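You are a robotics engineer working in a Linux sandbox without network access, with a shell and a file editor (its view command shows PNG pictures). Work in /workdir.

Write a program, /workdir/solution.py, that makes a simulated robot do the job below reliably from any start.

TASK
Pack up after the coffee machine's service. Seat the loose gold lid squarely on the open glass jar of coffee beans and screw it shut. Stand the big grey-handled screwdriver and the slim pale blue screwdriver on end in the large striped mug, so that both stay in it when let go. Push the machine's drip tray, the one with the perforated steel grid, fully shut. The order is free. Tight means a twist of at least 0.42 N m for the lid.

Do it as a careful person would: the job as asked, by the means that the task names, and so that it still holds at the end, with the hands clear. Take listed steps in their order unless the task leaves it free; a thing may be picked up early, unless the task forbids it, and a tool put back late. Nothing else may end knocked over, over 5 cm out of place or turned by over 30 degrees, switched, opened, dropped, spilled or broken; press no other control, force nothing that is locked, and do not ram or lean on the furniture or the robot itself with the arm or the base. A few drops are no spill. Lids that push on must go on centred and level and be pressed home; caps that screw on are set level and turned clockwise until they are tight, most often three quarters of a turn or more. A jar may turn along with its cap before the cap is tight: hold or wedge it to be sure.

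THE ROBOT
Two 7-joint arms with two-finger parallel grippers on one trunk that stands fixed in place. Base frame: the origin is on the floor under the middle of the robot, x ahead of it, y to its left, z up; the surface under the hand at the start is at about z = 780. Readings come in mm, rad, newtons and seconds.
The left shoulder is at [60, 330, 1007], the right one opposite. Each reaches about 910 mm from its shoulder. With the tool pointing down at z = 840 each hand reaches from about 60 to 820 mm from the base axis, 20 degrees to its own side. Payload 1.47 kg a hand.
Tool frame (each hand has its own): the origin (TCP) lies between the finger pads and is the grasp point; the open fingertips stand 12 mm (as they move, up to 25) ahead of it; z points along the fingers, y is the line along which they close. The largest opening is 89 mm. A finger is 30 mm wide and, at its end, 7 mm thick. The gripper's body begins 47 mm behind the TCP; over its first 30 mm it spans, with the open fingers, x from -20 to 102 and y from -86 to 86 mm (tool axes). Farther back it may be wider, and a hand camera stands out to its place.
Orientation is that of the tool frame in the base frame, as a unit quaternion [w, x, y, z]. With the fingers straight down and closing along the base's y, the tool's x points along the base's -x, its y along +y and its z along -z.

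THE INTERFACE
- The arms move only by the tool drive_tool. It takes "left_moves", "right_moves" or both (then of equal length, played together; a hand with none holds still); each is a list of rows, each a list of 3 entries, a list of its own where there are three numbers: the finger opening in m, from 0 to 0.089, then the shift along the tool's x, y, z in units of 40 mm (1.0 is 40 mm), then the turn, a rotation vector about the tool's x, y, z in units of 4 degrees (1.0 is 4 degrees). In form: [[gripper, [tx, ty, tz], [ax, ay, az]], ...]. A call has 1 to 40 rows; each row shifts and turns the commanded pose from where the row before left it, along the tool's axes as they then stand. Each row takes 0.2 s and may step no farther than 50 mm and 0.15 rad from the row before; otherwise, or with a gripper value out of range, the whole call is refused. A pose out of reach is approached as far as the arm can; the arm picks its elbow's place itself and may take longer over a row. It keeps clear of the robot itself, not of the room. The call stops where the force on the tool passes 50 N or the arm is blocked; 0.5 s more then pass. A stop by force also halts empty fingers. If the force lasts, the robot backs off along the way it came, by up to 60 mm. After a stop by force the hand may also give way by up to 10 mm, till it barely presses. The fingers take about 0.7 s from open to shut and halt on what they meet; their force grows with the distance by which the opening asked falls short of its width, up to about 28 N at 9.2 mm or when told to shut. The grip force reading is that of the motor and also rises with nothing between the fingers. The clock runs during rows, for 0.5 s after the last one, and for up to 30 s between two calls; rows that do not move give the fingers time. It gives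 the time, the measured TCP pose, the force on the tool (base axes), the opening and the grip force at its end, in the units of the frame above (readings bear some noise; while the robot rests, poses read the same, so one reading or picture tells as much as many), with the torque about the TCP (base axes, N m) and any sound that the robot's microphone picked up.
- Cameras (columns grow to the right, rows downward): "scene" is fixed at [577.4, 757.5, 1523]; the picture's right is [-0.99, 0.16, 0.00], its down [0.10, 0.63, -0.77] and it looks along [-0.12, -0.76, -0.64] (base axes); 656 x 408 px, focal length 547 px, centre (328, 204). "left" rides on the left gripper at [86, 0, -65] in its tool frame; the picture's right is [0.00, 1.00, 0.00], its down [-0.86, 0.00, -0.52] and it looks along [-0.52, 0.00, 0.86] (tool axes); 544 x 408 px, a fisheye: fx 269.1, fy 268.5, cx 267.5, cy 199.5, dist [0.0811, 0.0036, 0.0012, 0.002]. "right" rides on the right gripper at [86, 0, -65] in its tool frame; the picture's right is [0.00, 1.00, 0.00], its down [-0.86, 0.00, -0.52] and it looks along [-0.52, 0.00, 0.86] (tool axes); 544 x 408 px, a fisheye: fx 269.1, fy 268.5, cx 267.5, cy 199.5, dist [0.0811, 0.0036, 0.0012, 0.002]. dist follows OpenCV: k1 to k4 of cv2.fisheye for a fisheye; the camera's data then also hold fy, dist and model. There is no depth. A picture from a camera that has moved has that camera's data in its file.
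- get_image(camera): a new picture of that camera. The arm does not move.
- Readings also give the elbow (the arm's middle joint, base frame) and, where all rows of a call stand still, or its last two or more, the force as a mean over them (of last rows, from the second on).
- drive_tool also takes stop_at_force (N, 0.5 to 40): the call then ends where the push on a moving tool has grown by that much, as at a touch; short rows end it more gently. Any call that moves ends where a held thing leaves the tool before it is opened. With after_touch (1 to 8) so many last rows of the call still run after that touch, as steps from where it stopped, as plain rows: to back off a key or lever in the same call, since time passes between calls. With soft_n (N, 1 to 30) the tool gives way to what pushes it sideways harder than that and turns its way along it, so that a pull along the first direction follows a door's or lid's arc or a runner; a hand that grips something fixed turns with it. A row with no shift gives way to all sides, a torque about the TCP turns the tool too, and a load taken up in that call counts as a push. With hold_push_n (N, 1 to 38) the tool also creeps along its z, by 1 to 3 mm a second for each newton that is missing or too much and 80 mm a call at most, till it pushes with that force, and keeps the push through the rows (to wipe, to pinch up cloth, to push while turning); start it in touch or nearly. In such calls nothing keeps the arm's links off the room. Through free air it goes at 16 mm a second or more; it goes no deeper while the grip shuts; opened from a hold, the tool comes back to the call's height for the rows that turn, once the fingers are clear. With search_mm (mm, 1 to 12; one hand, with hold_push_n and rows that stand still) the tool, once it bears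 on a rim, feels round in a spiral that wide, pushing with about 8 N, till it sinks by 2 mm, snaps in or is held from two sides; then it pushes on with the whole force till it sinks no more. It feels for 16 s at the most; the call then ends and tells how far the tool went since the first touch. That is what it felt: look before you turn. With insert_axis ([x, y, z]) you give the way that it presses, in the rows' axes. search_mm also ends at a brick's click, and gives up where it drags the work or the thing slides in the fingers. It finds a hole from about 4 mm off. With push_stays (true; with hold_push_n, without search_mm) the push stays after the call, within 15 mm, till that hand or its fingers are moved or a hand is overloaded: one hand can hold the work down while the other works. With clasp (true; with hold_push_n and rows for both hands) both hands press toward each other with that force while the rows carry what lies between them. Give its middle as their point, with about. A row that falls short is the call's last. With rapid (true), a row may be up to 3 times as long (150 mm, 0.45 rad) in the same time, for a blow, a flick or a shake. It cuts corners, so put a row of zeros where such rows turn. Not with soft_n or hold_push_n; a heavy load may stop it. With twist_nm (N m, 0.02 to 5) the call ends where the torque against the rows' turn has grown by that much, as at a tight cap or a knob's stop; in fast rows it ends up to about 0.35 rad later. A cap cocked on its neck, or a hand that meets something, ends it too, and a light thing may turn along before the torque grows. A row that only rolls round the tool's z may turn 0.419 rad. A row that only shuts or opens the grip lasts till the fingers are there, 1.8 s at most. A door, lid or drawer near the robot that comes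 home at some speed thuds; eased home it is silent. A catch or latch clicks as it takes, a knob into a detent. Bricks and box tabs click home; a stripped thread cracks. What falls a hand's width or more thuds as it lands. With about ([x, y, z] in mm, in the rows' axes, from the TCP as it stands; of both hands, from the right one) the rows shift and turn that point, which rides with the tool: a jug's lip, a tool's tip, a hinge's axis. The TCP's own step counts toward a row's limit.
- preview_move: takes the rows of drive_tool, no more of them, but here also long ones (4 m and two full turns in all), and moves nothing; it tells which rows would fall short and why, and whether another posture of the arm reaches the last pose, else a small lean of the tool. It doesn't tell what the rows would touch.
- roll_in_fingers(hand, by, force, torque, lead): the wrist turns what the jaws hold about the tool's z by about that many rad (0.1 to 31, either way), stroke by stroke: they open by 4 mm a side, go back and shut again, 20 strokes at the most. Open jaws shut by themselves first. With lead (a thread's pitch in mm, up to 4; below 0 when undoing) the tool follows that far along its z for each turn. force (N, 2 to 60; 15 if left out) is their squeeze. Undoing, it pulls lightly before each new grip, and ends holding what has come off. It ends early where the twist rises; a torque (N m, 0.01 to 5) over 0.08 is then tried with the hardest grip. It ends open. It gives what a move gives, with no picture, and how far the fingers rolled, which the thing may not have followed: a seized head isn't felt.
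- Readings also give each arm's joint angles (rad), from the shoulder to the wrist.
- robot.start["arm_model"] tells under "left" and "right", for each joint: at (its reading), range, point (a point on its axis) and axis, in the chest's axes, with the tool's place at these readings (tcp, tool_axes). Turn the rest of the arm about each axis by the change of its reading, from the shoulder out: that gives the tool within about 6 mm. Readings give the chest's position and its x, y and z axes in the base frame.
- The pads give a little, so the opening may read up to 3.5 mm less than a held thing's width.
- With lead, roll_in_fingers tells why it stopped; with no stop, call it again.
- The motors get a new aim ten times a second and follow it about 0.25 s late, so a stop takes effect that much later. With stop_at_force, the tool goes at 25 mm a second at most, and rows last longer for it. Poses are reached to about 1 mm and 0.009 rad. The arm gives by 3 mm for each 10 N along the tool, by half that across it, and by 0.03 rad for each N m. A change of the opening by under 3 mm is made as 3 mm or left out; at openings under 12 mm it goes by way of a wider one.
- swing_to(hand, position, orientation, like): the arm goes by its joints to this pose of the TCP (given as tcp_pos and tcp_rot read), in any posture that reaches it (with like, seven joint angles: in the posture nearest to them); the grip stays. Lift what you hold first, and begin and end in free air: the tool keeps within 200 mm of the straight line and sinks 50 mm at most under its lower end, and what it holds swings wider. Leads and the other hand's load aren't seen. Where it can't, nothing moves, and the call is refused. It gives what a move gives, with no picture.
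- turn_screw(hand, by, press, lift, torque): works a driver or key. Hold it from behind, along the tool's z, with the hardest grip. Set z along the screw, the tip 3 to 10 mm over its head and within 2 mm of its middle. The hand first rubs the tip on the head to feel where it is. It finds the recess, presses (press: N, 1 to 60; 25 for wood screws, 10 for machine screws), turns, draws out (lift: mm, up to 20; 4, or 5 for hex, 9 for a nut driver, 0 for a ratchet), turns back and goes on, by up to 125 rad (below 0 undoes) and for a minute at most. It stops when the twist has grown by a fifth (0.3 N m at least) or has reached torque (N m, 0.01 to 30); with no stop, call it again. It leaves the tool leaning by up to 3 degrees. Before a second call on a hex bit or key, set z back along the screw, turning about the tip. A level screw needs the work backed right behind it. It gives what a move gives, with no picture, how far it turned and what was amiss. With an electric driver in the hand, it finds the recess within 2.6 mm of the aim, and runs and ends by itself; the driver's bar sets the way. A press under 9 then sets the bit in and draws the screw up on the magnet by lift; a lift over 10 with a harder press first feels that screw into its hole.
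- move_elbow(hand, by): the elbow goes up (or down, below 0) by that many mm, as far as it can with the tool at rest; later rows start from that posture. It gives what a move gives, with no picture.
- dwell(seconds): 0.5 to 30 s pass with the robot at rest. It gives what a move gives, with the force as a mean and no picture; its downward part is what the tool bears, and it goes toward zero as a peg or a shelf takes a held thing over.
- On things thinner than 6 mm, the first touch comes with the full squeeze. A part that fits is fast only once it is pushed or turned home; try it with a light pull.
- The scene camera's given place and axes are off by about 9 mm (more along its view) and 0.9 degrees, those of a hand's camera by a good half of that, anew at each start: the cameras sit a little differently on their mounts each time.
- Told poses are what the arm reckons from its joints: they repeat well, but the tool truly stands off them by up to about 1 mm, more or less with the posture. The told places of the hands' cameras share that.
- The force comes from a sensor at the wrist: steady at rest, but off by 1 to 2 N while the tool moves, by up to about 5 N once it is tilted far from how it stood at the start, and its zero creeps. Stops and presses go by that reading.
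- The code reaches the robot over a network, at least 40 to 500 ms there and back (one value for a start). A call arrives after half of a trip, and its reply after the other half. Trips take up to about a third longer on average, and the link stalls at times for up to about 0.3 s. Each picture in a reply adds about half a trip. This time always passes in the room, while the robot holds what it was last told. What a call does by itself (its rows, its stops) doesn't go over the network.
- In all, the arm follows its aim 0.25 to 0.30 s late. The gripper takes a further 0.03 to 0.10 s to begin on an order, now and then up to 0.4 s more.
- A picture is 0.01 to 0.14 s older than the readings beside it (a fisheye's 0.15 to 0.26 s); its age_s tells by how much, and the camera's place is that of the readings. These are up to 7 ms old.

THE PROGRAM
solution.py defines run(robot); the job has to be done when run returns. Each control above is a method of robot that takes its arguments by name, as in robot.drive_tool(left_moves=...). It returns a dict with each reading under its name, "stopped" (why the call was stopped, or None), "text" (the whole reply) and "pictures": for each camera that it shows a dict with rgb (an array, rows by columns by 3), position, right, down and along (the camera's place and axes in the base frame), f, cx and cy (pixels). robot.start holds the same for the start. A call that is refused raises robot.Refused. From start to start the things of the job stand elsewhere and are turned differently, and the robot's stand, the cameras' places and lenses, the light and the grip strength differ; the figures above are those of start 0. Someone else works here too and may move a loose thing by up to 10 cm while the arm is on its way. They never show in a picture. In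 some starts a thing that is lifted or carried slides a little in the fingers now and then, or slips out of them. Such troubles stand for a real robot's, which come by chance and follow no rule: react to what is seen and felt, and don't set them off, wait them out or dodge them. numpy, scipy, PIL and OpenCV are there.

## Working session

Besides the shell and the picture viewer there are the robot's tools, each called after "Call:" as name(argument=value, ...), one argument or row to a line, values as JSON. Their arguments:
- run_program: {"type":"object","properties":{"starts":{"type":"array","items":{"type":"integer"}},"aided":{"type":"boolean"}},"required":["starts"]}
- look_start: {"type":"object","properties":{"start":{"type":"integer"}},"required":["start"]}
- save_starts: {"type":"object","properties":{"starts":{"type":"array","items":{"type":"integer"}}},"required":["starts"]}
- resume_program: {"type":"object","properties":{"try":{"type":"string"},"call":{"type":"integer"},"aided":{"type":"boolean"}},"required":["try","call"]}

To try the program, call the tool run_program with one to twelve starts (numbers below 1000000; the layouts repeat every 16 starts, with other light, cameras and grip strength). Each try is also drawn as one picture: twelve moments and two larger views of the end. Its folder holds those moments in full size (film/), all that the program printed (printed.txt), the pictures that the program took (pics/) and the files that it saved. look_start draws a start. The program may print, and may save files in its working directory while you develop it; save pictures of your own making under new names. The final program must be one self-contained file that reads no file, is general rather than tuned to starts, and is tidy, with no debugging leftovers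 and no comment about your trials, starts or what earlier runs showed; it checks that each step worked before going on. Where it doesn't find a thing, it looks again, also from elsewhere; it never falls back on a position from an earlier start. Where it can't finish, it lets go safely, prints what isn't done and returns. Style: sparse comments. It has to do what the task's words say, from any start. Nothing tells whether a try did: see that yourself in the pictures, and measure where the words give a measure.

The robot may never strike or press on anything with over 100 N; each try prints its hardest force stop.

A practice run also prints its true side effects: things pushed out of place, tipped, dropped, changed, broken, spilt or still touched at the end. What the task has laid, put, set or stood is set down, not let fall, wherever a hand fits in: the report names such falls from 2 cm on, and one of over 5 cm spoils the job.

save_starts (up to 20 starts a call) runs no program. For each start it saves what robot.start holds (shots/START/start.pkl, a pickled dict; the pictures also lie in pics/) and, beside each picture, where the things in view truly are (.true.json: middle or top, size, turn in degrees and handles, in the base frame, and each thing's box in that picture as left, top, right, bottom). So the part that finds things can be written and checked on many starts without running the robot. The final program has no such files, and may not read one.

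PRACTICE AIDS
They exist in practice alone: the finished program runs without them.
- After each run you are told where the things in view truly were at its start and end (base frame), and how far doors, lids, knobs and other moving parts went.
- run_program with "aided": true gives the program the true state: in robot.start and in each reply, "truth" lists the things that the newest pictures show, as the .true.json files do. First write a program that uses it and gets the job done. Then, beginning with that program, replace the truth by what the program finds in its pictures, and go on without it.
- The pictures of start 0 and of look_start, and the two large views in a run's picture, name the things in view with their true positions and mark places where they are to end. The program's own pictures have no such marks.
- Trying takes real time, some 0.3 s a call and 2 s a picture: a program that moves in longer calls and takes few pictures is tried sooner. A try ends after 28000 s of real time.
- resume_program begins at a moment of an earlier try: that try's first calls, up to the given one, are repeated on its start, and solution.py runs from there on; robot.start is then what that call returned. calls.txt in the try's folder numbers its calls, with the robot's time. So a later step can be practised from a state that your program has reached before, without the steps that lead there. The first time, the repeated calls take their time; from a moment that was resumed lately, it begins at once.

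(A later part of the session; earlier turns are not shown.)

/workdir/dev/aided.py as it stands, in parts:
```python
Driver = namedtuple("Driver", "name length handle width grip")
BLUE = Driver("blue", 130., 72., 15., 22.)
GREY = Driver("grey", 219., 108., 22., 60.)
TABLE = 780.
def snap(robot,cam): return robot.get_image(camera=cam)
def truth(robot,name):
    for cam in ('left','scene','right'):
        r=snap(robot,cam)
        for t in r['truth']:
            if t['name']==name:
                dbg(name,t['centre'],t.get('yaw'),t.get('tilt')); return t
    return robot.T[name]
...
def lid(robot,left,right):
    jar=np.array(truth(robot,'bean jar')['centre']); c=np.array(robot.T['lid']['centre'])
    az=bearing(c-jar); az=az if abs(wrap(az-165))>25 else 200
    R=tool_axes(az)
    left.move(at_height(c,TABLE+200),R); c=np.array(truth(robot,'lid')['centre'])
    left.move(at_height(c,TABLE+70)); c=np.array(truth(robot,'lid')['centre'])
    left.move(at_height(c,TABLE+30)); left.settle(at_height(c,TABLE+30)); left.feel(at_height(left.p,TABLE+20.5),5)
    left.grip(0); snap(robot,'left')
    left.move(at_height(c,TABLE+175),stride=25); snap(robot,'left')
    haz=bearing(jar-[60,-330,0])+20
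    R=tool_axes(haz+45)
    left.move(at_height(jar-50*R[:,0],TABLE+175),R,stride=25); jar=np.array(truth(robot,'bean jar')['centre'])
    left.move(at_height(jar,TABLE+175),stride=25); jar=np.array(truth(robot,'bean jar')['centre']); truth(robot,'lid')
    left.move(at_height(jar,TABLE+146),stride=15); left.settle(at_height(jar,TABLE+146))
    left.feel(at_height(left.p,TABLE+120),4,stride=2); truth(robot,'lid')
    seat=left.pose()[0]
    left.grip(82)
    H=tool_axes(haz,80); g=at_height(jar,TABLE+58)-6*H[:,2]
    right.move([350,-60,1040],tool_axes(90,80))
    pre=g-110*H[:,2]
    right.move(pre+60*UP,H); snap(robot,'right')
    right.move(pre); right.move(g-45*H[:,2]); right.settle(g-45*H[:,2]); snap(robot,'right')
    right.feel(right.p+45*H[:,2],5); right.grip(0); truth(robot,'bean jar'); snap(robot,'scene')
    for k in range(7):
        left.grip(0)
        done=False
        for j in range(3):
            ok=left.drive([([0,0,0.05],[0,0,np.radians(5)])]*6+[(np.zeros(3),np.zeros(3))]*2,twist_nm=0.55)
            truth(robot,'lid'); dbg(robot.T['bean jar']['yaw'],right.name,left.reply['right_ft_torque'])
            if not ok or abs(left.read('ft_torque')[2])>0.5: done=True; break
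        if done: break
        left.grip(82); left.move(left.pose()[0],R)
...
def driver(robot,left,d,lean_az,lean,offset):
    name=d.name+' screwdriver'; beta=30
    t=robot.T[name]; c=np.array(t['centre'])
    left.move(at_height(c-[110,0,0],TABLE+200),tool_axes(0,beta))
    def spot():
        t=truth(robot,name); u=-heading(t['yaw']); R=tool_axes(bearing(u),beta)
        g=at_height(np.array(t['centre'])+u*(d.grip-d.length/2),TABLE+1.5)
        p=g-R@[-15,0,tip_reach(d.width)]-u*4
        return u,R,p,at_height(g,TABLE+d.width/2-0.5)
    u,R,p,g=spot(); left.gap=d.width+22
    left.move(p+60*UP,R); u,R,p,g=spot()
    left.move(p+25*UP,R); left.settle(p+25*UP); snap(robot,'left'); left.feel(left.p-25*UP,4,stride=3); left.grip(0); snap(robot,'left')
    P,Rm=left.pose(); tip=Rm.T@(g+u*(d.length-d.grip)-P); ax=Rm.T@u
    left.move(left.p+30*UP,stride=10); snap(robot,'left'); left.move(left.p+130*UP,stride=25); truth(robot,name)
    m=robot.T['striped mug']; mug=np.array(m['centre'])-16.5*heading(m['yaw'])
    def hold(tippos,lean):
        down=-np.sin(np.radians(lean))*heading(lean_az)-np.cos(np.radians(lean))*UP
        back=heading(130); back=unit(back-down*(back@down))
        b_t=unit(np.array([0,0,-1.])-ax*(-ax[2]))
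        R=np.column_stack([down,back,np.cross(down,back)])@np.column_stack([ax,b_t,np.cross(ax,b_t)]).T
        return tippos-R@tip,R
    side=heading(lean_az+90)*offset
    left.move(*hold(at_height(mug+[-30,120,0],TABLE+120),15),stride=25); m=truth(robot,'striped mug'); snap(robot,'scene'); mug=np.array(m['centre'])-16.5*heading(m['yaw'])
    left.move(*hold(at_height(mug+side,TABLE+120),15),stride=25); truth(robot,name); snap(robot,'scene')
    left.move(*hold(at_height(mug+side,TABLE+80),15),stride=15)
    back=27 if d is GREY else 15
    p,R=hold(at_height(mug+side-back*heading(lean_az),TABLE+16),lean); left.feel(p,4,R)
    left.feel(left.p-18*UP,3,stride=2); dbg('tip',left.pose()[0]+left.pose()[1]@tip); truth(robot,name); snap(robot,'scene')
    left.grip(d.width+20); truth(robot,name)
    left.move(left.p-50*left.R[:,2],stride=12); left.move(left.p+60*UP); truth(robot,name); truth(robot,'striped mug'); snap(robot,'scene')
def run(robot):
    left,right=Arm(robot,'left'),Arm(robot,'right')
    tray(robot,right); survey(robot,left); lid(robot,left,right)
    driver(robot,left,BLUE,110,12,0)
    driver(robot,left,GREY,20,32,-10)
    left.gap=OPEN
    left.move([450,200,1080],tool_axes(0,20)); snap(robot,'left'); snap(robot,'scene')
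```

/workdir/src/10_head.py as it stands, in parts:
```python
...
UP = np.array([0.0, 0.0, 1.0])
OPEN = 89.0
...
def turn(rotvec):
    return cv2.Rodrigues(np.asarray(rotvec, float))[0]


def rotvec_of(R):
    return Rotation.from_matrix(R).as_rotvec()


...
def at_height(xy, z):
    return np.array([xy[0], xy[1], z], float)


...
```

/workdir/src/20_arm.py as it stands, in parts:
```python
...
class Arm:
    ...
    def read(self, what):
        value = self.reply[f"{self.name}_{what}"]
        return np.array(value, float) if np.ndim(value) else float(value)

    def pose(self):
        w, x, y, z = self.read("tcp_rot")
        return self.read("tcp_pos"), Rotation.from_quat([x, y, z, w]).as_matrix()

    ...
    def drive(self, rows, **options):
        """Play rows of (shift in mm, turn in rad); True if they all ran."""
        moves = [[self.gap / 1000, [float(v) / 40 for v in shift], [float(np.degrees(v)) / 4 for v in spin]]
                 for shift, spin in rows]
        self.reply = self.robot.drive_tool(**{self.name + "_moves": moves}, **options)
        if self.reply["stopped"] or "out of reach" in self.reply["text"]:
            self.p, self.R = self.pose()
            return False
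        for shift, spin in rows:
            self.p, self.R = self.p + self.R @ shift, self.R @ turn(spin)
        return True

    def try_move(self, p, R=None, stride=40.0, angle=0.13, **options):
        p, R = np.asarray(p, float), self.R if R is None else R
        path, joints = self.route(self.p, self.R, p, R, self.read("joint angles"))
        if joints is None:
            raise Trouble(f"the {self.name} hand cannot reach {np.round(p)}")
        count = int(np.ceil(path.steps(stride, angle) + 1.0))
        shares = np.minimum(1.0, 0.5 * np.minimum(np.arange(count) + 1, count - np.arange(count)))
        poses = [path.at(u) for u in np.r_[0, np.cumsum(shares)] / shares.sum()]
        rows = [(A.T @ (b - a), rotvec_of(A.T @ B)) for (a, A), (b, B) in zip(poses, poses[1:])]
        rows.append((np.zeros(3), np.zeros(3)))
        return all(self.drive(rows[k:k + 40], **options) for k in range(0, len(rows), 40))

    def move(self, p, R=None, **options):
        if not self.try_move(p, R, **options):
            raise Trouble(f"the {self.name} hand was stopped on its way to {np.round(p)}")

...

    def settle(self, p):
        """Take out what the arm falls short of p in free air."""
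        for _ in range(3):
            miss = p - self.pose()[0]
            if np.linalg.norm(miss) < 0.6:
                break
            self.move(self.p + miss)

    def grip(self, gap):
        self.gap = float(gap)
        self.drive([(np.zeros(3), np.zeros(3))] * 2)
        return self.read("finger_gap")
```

```bash
cd /workdir && python3 - <<'E'
s=open('src/20_arm.py').read()
old=s[s.index('        if self.reply["stopped"] or "out of reach"'):s.index('    def try_move')]
new='''        poses = [(self.p, self.R)]
        for shift, spin in rows:
            poses.append((poses[-1][0] + poses[-1][1] @ shift, poses[-1][1] @ turn(spin)))
        p, R = self.pose()
        if self.reply["stopped"] or "out of reach" in self.reply["text"]:
            self.p, self.R = p, R
            return False
        self.p, self.R = poses[-1]
        if np.linalg.norm(self.read("ft_force")) < 4.0:
            self.p, self.R = (self.p + p) / 2, self.R @ turn(rotvec_of(self.R.T @ R) / 2)
        return True

'''
s=s.replace(old,new)
s=s.replace('''        poses = [(self.p, self.R)]
        for shift, spin in rows:
            poses.append((poses[-1][0] + poses[-1][1] @ shift, poses[-1][1] @ turn(spin)))
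        p, R = self.pose()
''','''        p, R = self.pose()
''').replace('''        self.p, self.R = poses[-1]
''','''        for shift, spin in rows:
            self.p, self.R = self.p + self.R @ shift, self.R @ turn(spin)
''')
old=s[s.index('    def settle'):s.index('    def grip')]
s=s.replace(old,'''    def settle(self, p, R):
        """Go to the pose, and again while the arm stands noticeably off it."""
        for _ in range(3):
            self.move(p, R)
            now, now_R = self.pose()
            if np.linalg.norm(now - p) < 0.8 and np.linalg.norm(rotvec_of(now_R.T @ R)) < 0.008:
                break

''')
open('src/20_arm.py','w').write(s)
s=open('dev/aided.py').read()
s=s.replace("left.move(at_height(c,TABLE+30)); left.settle(at_height(c,TABLE+30))","left.settle(at_height(c,TABLE+30),R)")
s=s.replace("left.move(at_height(jar,TABLE+146),stride=15); left.settle(at_height(jar,TABLE+146))","left.settle(at_height(jar,TABLE+146),R)")
s=s.replace("right.move(g-45*H[:,2]); right.settle(g-45*H[:,2])","right.settle(g-45*H[:,2],H)")
s=s.replace("left.move(p+25*UP,R); left.settle(p+25*UP)","left.settle(p+25*UP,R)")
s=s.replace('15., 22.)','15., 14.)').replace("BLUE,110,12,0","BLUE,300,10,0").replace("GREY,20,32,-10","GREY,20,32,10")
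old=s[s.index("    for k in range(7):"):s.index("    snap(robot,'scene')\n    left.grip(OPEN)")]
s=s.replace(old,'''    z=(np.zeros(3),np.zeros(3)); done=False
    for k in range(8):
        zero=left.read('ft_torque')[2]; left.grip(0)
        ok=left.drive([([0,0,0.05],[0,0,np.radians(5)])]*18+[z],twist_nm=0.2); truth(robot,'lid')
        if not ok:
            for j in range(16):
                left.drive([([0,0,0],[0,0,np.radians(2.5)]),z,z])
                if left.read('ft_torque')[2]-zero>0.62: done=True; break
        if done: break
        left.grip(82); left.move(left.pose()[0],R)
''')
open('dev/aided.py','w').write(s)
E
cat src/10_head.py src/20_arm.py dev/aided.py src/90_debug.py > solution.py
```

```text
(no output)
```

Call:
run_program(
  starts=[1,2,3,5,6,10],
  aided=true,
)

```text
start 1: the program ran to its end; ended at 224 s after 145 calls; force stops 0; side effects: none; picture: runs/010_start1/film.png
truly, at the start (base frame, mm): bean jar middle [551.0, 151.0, 839.0], turned 24.0 degrees; grey screwdriver middle [849.0, 170.0, 791.0], turned -178.0 degrees; striped mug middle [636.0, -9.0, 825.0], turned -149.0 degrees; blue screwdriver middle [738.0, 144.0, 787.0], turned -172.0 degrees; drip tray middle [603.0, -212.0, 805.0], slid to 115.0 (shut 0.0, open 230.0); cup size dial middle [618.0, -124.0, 1056.0], turned to 0.0 degrees (shut 0.0, open 120.0); power key middle [616.0, -178.0, 1053.0], slid to -0.0 (shut 0.0, open 2.0); coffee key middle [615.0, -206.0, 1053.0], slid to -0.0 (shut 0.0, open 2.0); rinse key middle [616.0, -234.0, 1053.0], slid to -0.0 (shut 0.0, open 2.0); coffee spout middle [592.0, -206.0, 927.0], slid to 0.0 (shut 0.0, open 12.0); lid middle [430.0, 170.0, 787.0], turned -180.0 degrees; aroma dial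 middle [618.0, -285.0, 1053.0], turned to 0.0 degrees (shut 0.0, open 120.0); drip grid middle [510.0, -199.0, 813.0], turned -180.0 degrees; rail bracket middle [692.0, -268.0, 1057.0], slid to 0.0 (shut 0.0, open 8.0); grounds box middle [640.0, -224.0, 833.0], turned -180.0 degrees; pocket torch middle [722.0, 289.0, 797.0], turned 20.0 degrees
truly, at the end (base frame, mm): bean jar middle [544.0, 156.0, 839.0], turned 22.0 degrees; grey screwdriver middle [679.0, 16.0, 872.0], turned 18.0 degrees; striped mug middle [636.0, -9.0, 825.0], turned -149.0 degrees; blue screwdriver middle [656.0, -4.0, 839.0], turned -60.0 degrees; drip tray middle [718.0, -212.0, 805.0], slid to -0.0 (shut 0.0, open 230.0); lid middle [544.0, 156.0, 894.0], turned -173.0 degrees; coffee key middle [615.0, -206.0, 1053.0], slid to -0.0 (shut 0.0, open 2.0); aroma dial middle [618.0, -285.0, 1053.0], turned to 0.0 degrees (shut 0.0, open 120.0); coffee spout middle [592.0, -206.0, 926.0], slid to 0.1 (shut 0.0, open 12.0); power key middle [616.0, -178.0, 1053.0], slid to -0.0 (shut 0.0, open 2.0); cup size dial middle [618.0, -124.0, 1056.0], turned to 0.0 degrees (shut 0.0, open 120.0); torch switch middle [713.0, 286.0, 816.0], slid to -0.0 (shut 0.0, open 6.0); rail bracket middle [692.0, -268.0, 1057.0], slid to 0.0 (shut 0.0, open 8.0); pocket torch middle [722.0, 289.0, 797.0], turned 20.0 degrees; drip grid middle [625.0, -199.0, 813.0], turned 180.0 degrees; flat brush middle [709.0, 74.0, 784.0], turned -170.0 degrees
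truly, parts that move: drip tray slides from 0 (shut) to 230 (open) mm: 115 at the start, -0 to 115 on the way, -0 at the end; cup size dial turns from 0 (shut) to 120 (open) degrees: 0 at the start, 0 to 0 on the way, 0 at the end; power key slides from 0 (shut) to 2 (open) mm: -0 at the start, -0 to -0 on the way, -0 at the end; coffee key slides from 0 (shut) to 2 (open) mm: -0 at the start, -0 to -0 on the way, -0 at the end; rinse key slides from 0 (shut) to 2 (open) mm: -0 at the start, -0 to -0 on the way, -0 at the end; coffee spout slides from 0 (shut) to 12 (open) mm: 0 at the start, 0 to 0.1 on the way, 0.1 at the end; aroma dial turns from 0 (shut) to 120 (open) degrees: 0 at the start, 0 to 0 on the way, 0 at the end; rail bracket slides from 0 (shut) to 8 (open) mm: 0 at the start, 0 to 0 on the way, 0 at the end
cpu 1.3

start 2: the program ran to its end; ended at 217 s after 147 calls; force stops 0; side effects: none; picture: runs/010_start2/film.png
truly, at the start (base frame, mm): bean jar middle [473.0, 342.0, 839.0], turned -176.0 degrees; grey screwdriver middle [799.0, 120.0, 791.0], turned -178.0 degrees; striped mug middle [586.0, -59.0, 825.0], turned -149.0 degrees; blue screwdriver middle [688.0, 94.0, 787.0], turned -172.0 degrees; drip tray middle [553.0, -262.0, 805.0], slid to 115.0 (shut 0.0, open 230.0); cup size dial middle [568.0, -174.0, 1056.0], turned to 0.0 degrees (shut 0.0, open 120.0); power key middle [566.0, -228.0, 1053.0], slid to -0.0 (shut 0.0, open 2.0); coffee key middle [565.0, -256.0, 1053.0], slid to -0.0 (shut 0.0, open 2.0); coffee spout middle [542.0, -256.0, 927.0], slid to 0.0 (shut 0.0, open 12.0); aroma dial middle [568.0, -335.0, 1053.0], turned to 0.0 degrees (shut 0.0, open 120.0); rail bracket middle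 [642.0, -318.0, 1057.0], slid to 0.0 (shut 0.0, open 8.0); drip grid middle [460.0, -249.0, 813.0], turned -180.0 degrees; lid middle [380.0, 120.0, 787.0], turned -180.0 degrees; grounds box middle [590.0, -274.0, 833.0], turned -180.0 degrees; brew unit middle [702.0, -302.0, 945.0], turned -180.0 degrees
truly, at the end (base frame, mm): bean jar middle [474.0, 341.0, 839.0], turned -178.0 degrees; grey screwdriver middle [629.0, -34.0, 872.0], turned 17.0 degrees; striped mug middle [586.0, -59.0, 825.0], turned -149.0 degrees; blue screwdriver middle [605.0, -53.0, 838.0], turned -70.0 degrees; drip tray middle [668.0, -262.0, 805.0], slid to -0.0 (shut 0.0, open 230.0); lid middle [474.0, 341.0, 894.0], turned 154.0 degrees; coffee spout middle [542.0, -256.0, 926.0], slid to 0.1 (shut 0.0, open 12.0); cup size dial middle [568.0, -174.0, 1056.0], turned to 0.0 degrees (shut 0.0, open 120.0); torch switch middle [663.0, 236.0, 816.0], slid to -0.0 (shut 0.0, open 6.0); rail bracket middle [642.0, -318.0, 1057.0], slid to 0.0 (shut 0.0, open 8.0); pocket torch middle [672.0, 239.0, 797.0], turned 20.0 degrees; drip grid middle [575.0, -249.0, 813.0], turned 180.0 degrees; espresso cup middle [630.0, 400.0, 808.0], turned -160.0 degrees; flat brush middle [659.0, 24.0, 784.0], turned -170.0 degrees; lid middle [800.0, 350.0, 933.0], turned -100.0 degrees; service door middle [697.0, -351.0, 957.0], turned to -0.0 degrees (shut 0.0, open 100.0)
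truly, parts that move: drip tray slides from 0 (shut) to 230 (open) mm: 115 at the start, -0 to 115 on the way, -0 at the end; cup size dial turns from 0 (shut) to 120 (open) degrees: 0 at the start, 0 to 0 on the way, 0 at the end; power key slides from 0 (shut) to 2 (open) mm: -0 at the start, -0 to -0 on the way, -0 at the end; coffee key slides from 0 (shut) to 2 (open) mm: -0 at the start, -0 to -0 on the way, -0 at the end; coffee spout slides from 0 (shut) to 12 (open) mm: 0 at the start, 0 to 0.1 on the way, 0.1 at the end; aroma dial turns from 0 (shut) to 120 (open) degrees: 0 at the start, 0 to 0 on the way, 0 at the end; rail bracket slides from 0 (shut) to 8 (open) mm: 0 at the start, 0 to 0 on the way, 0 at the end; service door turns from 0 (shut) to 100 (open) degrees: 0 at the start, 0 to 0 on the way, -0 at the end
cpu 1.3

start 3: the program ran to its end; ended at 267 s after 144 calls; force stops 0; side effects: none; picture: runs/010_start3/film.png
truly, at the start (base frame, mm): bean jar middle [416.0, 428.0, 839.0], turned -69.0 degrees; grey screwdriver middle [749.0, 170.0, 791.0], turned -178.0 degrees; striped mug middle [536.0, -9.0, 825.0], turned -149.0 degrees; blue screwdriver middle [638.0, 144.0, 787.0], turned -172.0 degrees; drip tray middle [503.0, -212.0, 805.0], slid to 115.0 (shut 0.0, open 230.0); cup size dial middle [518.0, -124.0, 1056.0], turned to 0.0 degrees (shut 0.0, open 120.0); power key middle [516.0, -178.0, 1053.0], slid to -0.0 (shut 0.0, open 2.0); coffee key middle [515.0, -206.0, 1053.0], slid to -0.0 (shut 0.0, open 2.0); rinse key middle [516.0, -234.0, 1053.0], slid to -0.0 (shut 0.0, open 2.0); aroma dial middle [518.0, -285.0, 1053.0], turned to 0.0 degrees (shut 0.0, open 120.0); coffee spout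 middle [492.0, -206.0, 927.0], slid to 0.0 (shut 0.0, open 12.0); rail bracket middle [592.0, -268.0, 1057.0], slid to 0.0 (shut 0.0, open 8.0); drip grid middle [410.0, -199.0, 813.0], turned -180.0 degrees; brew unit middle [652.0, -252.0, 945.0], turned -180.0 degrees; grounds box middle [540.0, -224.0, 833.0], turned -180.0 degrees; service door middle [647.0, -301.0, 957.0], turned to 0.0 degrees (shut 0.0, open 100.0)
truly, at the end (base frame, mm): bean jar middle [416.0, 429.0, 839.0], turned -69.0 degrees; grey screwdriver middle [580.0, 15.0, 872.0], turned 16.0 degrees; striped mug middle [536.0, -9.0, 825.0], turned -149.0 degrees; blue screwdriver middle [556.0, -4.0, 839.0], turned -73.0 degrees; drip tray middle [618.0, -212.0, 805.0], slid to -0.0 (shut 0.0, open 230.0); coffee spout middle [492.0, -206.0, 926.0], slid to 0.1 (shut 0.0, open 12.0); cup size dial middle [518.0, -124.0, 1056.0], turned to 0.0 degrees (shut 0.0, open 120.0); rail bracket middle [592.0, -268.0, 1057.0], slid to 0.0 (shut 0.0, open 8.0); lid middle [416.0, 429.0, 894.0], turned 152.0 degrees; torch switch middle [613.0, 286.0, 816.0], slid to -0.0 (shut 0.0, open 6.0); drip grid middle [525.0, -199.0, 813.0], turned -180.0 degrees; pocket torch middle [622.0, 289.0, 797.0], turned 20.0 degrees; flat brush middle [609.0, 74.0, 784.0], turned -170.0 degrees; service door middle [647.0, -301.0, 957.0], turned to 0.0 degrees (shut 0.0, open 100.0); brew unit middle [652.0, -252.0, 945.0], turned 180.0 degrees; lid middle [750.0, 400.0, 933.0], turned -100.0 degrees
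truly, parts that move: drip tray slides from 0 (shut) to 230 (open) mm: 115 at the start, -0 to 115 on the way, -0 at the end; cup size dial turns from 0 (shut) to 120 (open) degrees: 0 at the start, 0 to 0 on the way, 0 at the end; power key slides from 0 (shut) to 2 (open) mm: -0 at the start, -0 to -0 on the way, -0 at the end; coffee key slides from 0 (shut) to 2 (open) mm: -0 at the start, -0 to -0 on the way, -0 at the end; rinse key slides from 0 (shut) to 2 (open) mm: -0 at the start, -0 to -0 on the way, -0 at the end; aroma dial turns from 0 (shut) to 120 (open) degrees: 0 at the start, 0 to 0 on the way, 0 at the end; coffee spout slides from 0 (shut) to 12 (open) mm: 0 at the start, 0 to 0.1 on the way, 0.1 at the end; rail bracket slides from 0 (shut) to 8 (open) mm: 0 at the start, 0 to 0 on the way, 0 at the end
cpu 1.3

start 5: the program ran to its end; ended at 240 s after 144 calls; force stops 0; side effects: none; picture: runs/010_start5/film.png
truly, at the start (base frame, mm): bean jar middle [307.0, 271.0, 839.0], turned -162.0 degrees; grey screwdriver middle [799.0, 170.0, 791.0], turned -178.0 degrees; striped mug middle [586.0, -9.0, 825.0], turned -149.0 degrees; blue screwdriver middle [688.0, 144.0, 787.0], turned -172.0 degrees; drip tray middle [553.0, -213.0, 805.0], slid to 115.0 (shut 0.0, open 230.0); cup size dial middle [568.0, -125.0, 1056.0], turned to 0.0 degrees (shut 0.0, open 120.0); power key middle [566.0, -178.0, 1053.0], slid to -0.0 (shut 0.0, open 2.0); coffee key middle [565.0, -206.0, 1053.0], slid to -0.0 (shut 0.0, open 2.0); rinse key middle [566.0, -234.0, 1053.0], slid to -0.0 (shut 0.0, open 2.0); coffee spout middle [542.0, -206.0, 927.0], slid to 0.0 (shut 0.0, open 12.0); aroma dial middle [568.0, -285.0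, 1053.0], turned to 0.0 degrees (shut 0.0, open 120.0); rail bracket middle [641.0, -268.0, 1057.0], slid to 0.0 (shut 0.0, open 8.0); brew unit middle [702.0, -252.0, 945.0], turned 180.0 degrees; coffee machine middle [744.0, -199.0, 942.0], turned 180.0 degrees; service door middle [697.0, -301.0, 957.0], turned to 0.0 degrees (shut 0.0, open 100.0); drip grid middle [460.0, -199.0, 813.0], turned 180.0 degrees
truly, at the end (base frame, mm): bean jar middle [307.0, 271.0, 839.0], turned -163.0 degrees; grey screwdriver middle [627.0, 20.0, 873.0], turned 23.0 degrees; striped mug middle [587.0, -9.0, 825.0], turned -150.0 degrees; blue screwdriver middle [614.0, 3.0, 839.0], turned -57.0 degrees; drip tray middle [668.0, -213.0, 805.0], slid to -0.0 (shut 0.0, open 230.0); lid middle [307.0, 271.0, 894.0], turned 105.0 degrees; rinse key middle [566.0, -234.0, 1053.0], slid to -0.0 (shut 0.0, open 2.0); coffee key middle [565.0, -206.0, 1053.0], slid to -0.0 (shut 0.0, open 2.0); aroma dial middle [568.0, -285.0, 1053.0], turned to 0.0 degrees (shut 0.0, open 120.0); power key middle [566.0, -178.0, 1053.0], slid to -0.0 (shut 0.0, open 2.0); coffee spout middle [542.0, -206.0, 926.0], slid to 0.1 (shut 0.0, open 12.0); cup size dial middle [568.0, -125.0, 1056.0], turned to 0.0 degrees (shut 0.0, open 120.0); rail bracket middle [641.0, -268.0, 1057.0], slid to 0.0 (shut 0.0, open 8.0); torch switch middle [663.0, 285.0, 816.0], slid to -0.0 (shut 0.0, open 6.0); pocket torch middle [672.0, 289.0, 797.0], turned 20.0 degrees; drip grid middle [575.0, -199.0, 813.0], turned 180.0 degrees
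truly, parts that move: drip tray slides from 0 (shut) to 230 (open) mm: 115 at the start, -0 to 115 on the way, -0 at the end; cup size dial turns from 0 (shut) to 120 (open) degrees: 0 at the start, 0 to 0 on the way, 0 at the end; power key slides from 0 (shut) to 2 (open) mm: -0 at the start, -0 to -0 on the way, -0 at the end; coffee key slides from 0 (shut) to 2 (open) mm: -0 at the start, -0 to -0 on the way, -0 at the end; rinse key slides from 0 (shut) to 2 (open) mm: -0 at the start, -0 to -0 on the way, -0 at the end; coffee spout slides from 0 (shut) to 12 (open) mm: 0 at the start, 0 to 0.1 on the way, 0.1 at the end; aroma dial turns from 0 (shut) to 120 (open) degrees: 0 at the start, 0 to 0 on the way, 0 at the end; rail bracket slides from 0 (shut) to 8 (open) mm: 0 at the start, 0 to 0 on the way, 0 at the end
cpu 1.3

start 6: the program crashed; ended at 177 s after 114 calls; force stops 0; side effects: bean jar is still touched; picture: runs/010_start6/film.png
truly, at the start (base frame, mm): bean jar middle [284.0, 346.0, 839.0], turned 17.0 degrees; grey screwdriver middle [749.0, 220.0, 791.0], turned -178.0 degrees; striped mug middle [536.0, 41.0, 825.0], turned -149.0 degrees; blue screwdriver middle [638.0, 194.0, 787.0], turned -172.0 degrees; drip tray middle [503.0, -162.0, 805.0], slid to 115.0 (shut 0.0, open 230.0); cup size dial middle [518.0, -75.0, 1056.0], turned to 0.0 degrees (shut 0.0, open 120.0); power key middle [516.0, -128.0, 1053.0], slid to -0.0 (shut 0.0, open 2.0); coffee key middle [515.0, -156.0, 1053.0], slid to -0.0 (shut 0.0, open 2.0); rinse key middle [516.0, -184.0, 1053.0], slid to -0.0 (shut 0.0, open 2.0); aroma dial middle [518.0, -235.0, 1053.0], turned to 0.0 degrees (shut 0.0, open 120.0); rail bracket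 middle [591.0, -218.0, 1057.0], slid to 0.0 (shut 0.0, open 8.0); coffee spout middle [492.0, -156.0, 927.0], slid to 0.0 (shut 0.0, open 12.0); brew unit middle [652.0, -202.0, 945.0], turned 180.0 degrees; service door middle [647.0, -251.0, 957.0], turned to 0.0 degrees (shut 0.0, open 100.0); coffee machine middle [694.0, -149.0, 942.0], turned 180.0 degrees; drip grid middle [410.0, -149.0, 813.0], turned 180.0 degrees
truly, at the end (base frame, mm): bean jar middle [287.0, 349.0, 843.0], turned 16.0 degrees; grey screwdriver middle [749.0, 220.0, 791.0], turned -178.0 degrees; striped mug middle [536.0, 41.0, 825.0], turned -149.0 degrees; blue screwdriver middle [638.0, 194.0, 787.0], turned -172.0 degrees; drip tray middle [618.0, -163.0, 805.0], slid to -0.0 (shut 0.0, open 230.0); lid middle [287.0, 340.0, 900.0], turned 35.0 degrees; torch switch middle [613.0, 335.0, 816.0], slid to -0.0 (shut 0.0, open 6.0); pocket torch middle [622.0, 339.0, 797.0], turned 20.0 degrees; espresso cup middle [580.0, 500.0, 808.0], turned -160.0 degrees; teaspoon middle [530.0, 620.0, 787.0], turned -128.0 degrees; flat brush middle [609.0, 123.0, 784.0], turned -170.0 degrees; espresso cup middle [660.0, 550.0, 808.0], turned -90.0 degrees
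truly, parts that move: drip tray slides from 0 (shut) to 230 (open) mm: 115 at the start, -0 to 115 on the way, -0 at the end; cup size dial turns from 0 (shut) to 120 (open) degrees: 0 at the start, 0 to 0 on the way, 0 at the end; power key slides from 0 (shut) to 2 (open) mm: -0 at the start, -0 to -0 on the way, -0 at the end; coffee key slides from 0 (shut) to 2 (open) mm: -0 at the start, -0 to -0 on the way, -0 at the end; rinse key slides from 0 (shut) to 2 (open) mm: -0 at the start, -0 to -0 on the way, -0 at the end; aroma dial turns from 0 (shut) to 120 (open) degrees: 0 at the start, 0 to 0 on the way, 0 at the end; rail bracket slides from 0 (shut) to 8 (open) mm: 0 at the start, 0 to 0 on the way, -0 at the end; coffee spout slides from 0 (shut) to 12 (open) mm: 0 at the start, 0 to 0.1 on the way, 0.1 at the end
cpu 0.7
Traceback (most recent call last):
  File "solution.py", line 350, in run
    _run(REC)
    ~~~~^^^^^
  File "solution.py", line 308, in run
    tray(robot,right); survey(robot,left); lid(robot,left,right)
                                           ~~~^^^^^^^^^^^^^^^^^^
  File "solution.py", line 272, in lid
    left.grip(82); left.move(left.pose()[0],R)
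                   ~~~~~~~~~^^^^^^^^^^^^^^^^^^
  File "solution.py", line 194, in move
    if not self.try_move(p, R, **options):
           ~~~~~~~~~~~~~^^^^^^^^^^^^^^^^^
  File "solution.py", line 185, in try_move
    raise Trouble(f"the {self.name} hand cannot reach {np.round(p)}")
<run_path>.Trouble: the left hand cannot reach [273. 300. 959.]

start 10: the program ran to its end; ended at 219 s after 145 calls; force stops 0; side effects: none; picture: runs/010_start10/film.png
truly, at the start (base frame, mm): bean jar middle [498.0, 406.0, 839.0], turned 179.0 degrees; grey screwdriver middle [799.0, 170.0, 791.0], turned -178.0 degrees; striped mug middle [586.0, -9.0, 825.0], turned -149.0 degrees; blue screwdriver middle [688.0, 144.0, 787.0], turned -172.0 degrees; drip tray middle [553.0, -213.0, 805.0], slid to 115.0 (shut 0.0, open 230.0); cup size dial middle [568.0, -125.0, 1056.0], turned to 0.0 degrees (shut 0.0, open 120.0); power key middle [566.0, -178.0, 1053.0], slid to -0.0 (shut 0.0, open 2.0); coffee key middle [565.0, -206.0, 1053.0], slid to -0.0 (shut 0.0, open 2.0); rinse key middle [566.0, -234.0, 1053.0], slid to -0.0 (shut 0.0, open 2.0); aroma dial middle [568.0, -285.0, 1053.0], turned to 0.0 degrees (shut 0.0, open 120.0); coffee spout middle [542.0, -206.0, 927.0], slid to 0.0 (shut 0.0, open 12.0); rail bracket middle [641.0, -268.0, 1057.0], slid to 0.0 (shut 0.0, open 8.0); drip grid middle [460.0, -199.0, 813.0], turned 180.0 degrees; lid middle [380.0, 170.0, 787.0], turned 180.0 degrees; grounds box middle [590.0, -224.0, 833.0], turned 180.0 degrees; brew unit middle [702.0, -252.0, 945.0], turned 180.0 degrees
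truly, at the end (base frame, mm): bean jar middle [498.0, 406.0, 839.0], turned 178.0 degrees; grey screwdriver middle [611.0, 31.0, 872.0], turned 62.0 degrees; striped mug middle [586.0, -9.0, 825.0], turned -149.0 degrees; blue screwdriver middle [608.0, 2.0, 838.0], turned -47.0 degrees; drip tray middle [668.0, -213.0, 805.0], slid to -0.0 (shut 0.0, open 230.0); rinse key middle [566.0, -234.0, 1053.0], slid to -0.0 (shut 0.0, open 2.0); coffee key middle [565.0, -206.0, 1053.0], slid to -0.0 (shut 0.0, open 2.0); aroma dial middle [568.0, -285.0, 1053.0], turned to 0.0 degrees (shut 0.0, open 120.0); power key middle [566.0, -178.0, 1053.0], slid to -0.0 (shut 0.0, open 2.0); lid middle [498.0, 406.0, 894.0], turned 157.0 degrees; coffee spout middle [542.0, -206.0, 926.0], slid to 0.1 (shut 0.0, open 12.0); cup size dial middle [568.0, -125.0, 1056.0], turned to 0.0 degrees (shut 0.0, open 120.0); rail bracket middle [641.0, -268.0, 1057.0], slid to -0.0 (shut 0.0, open 8.0); torch switch middle [663.0, 285.0, 816.0], slid to -0.0 (shut 0.0, open 6.0); pocket torch middle [672.0, 289.0, 797.0], turned 20.0 degrees; drip grid middle [575.0, -199.0, 813.0], turned 180.0 degrees
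truly, parts that move: drip tray slides from 0 (shut) to 230 (open) mm: 115 at the start, -0 to 115 on the way, -0 at the end; cup size dial turns from 0 (shut) to 120 (open) degrees: 0 at the start, 0 to 0 on the way, 0 at the end; power key slides from 0 (shut) to 2 (open) mm: -0 at the start, -0 to -0 on the way, -0 at the end; coffee key slides from 0 (shut) to 2 (open) mm: -0 at the start, -0 to -0 on the way, -0 at the end; rinse key slides from 0 (shut) to 2 (open) mm: -0 at the start, -0 to -0 on the way, -0 at the end; aroma dial turns from 0 (shut) to 120 (open) degrees: 0 at the start, 0 to 0 on the way, 0 at the end; coffee spout slides from 0 (shut) to 12 (open) mm: 0 at the start, 0 to 0.1 on the way, 0.1 at the end; rail bracket slides from 0 (shut) to 8 (open) mm: 0 at the start, 0 to 0 on the way, -0 at the end
cpu 1.3
```

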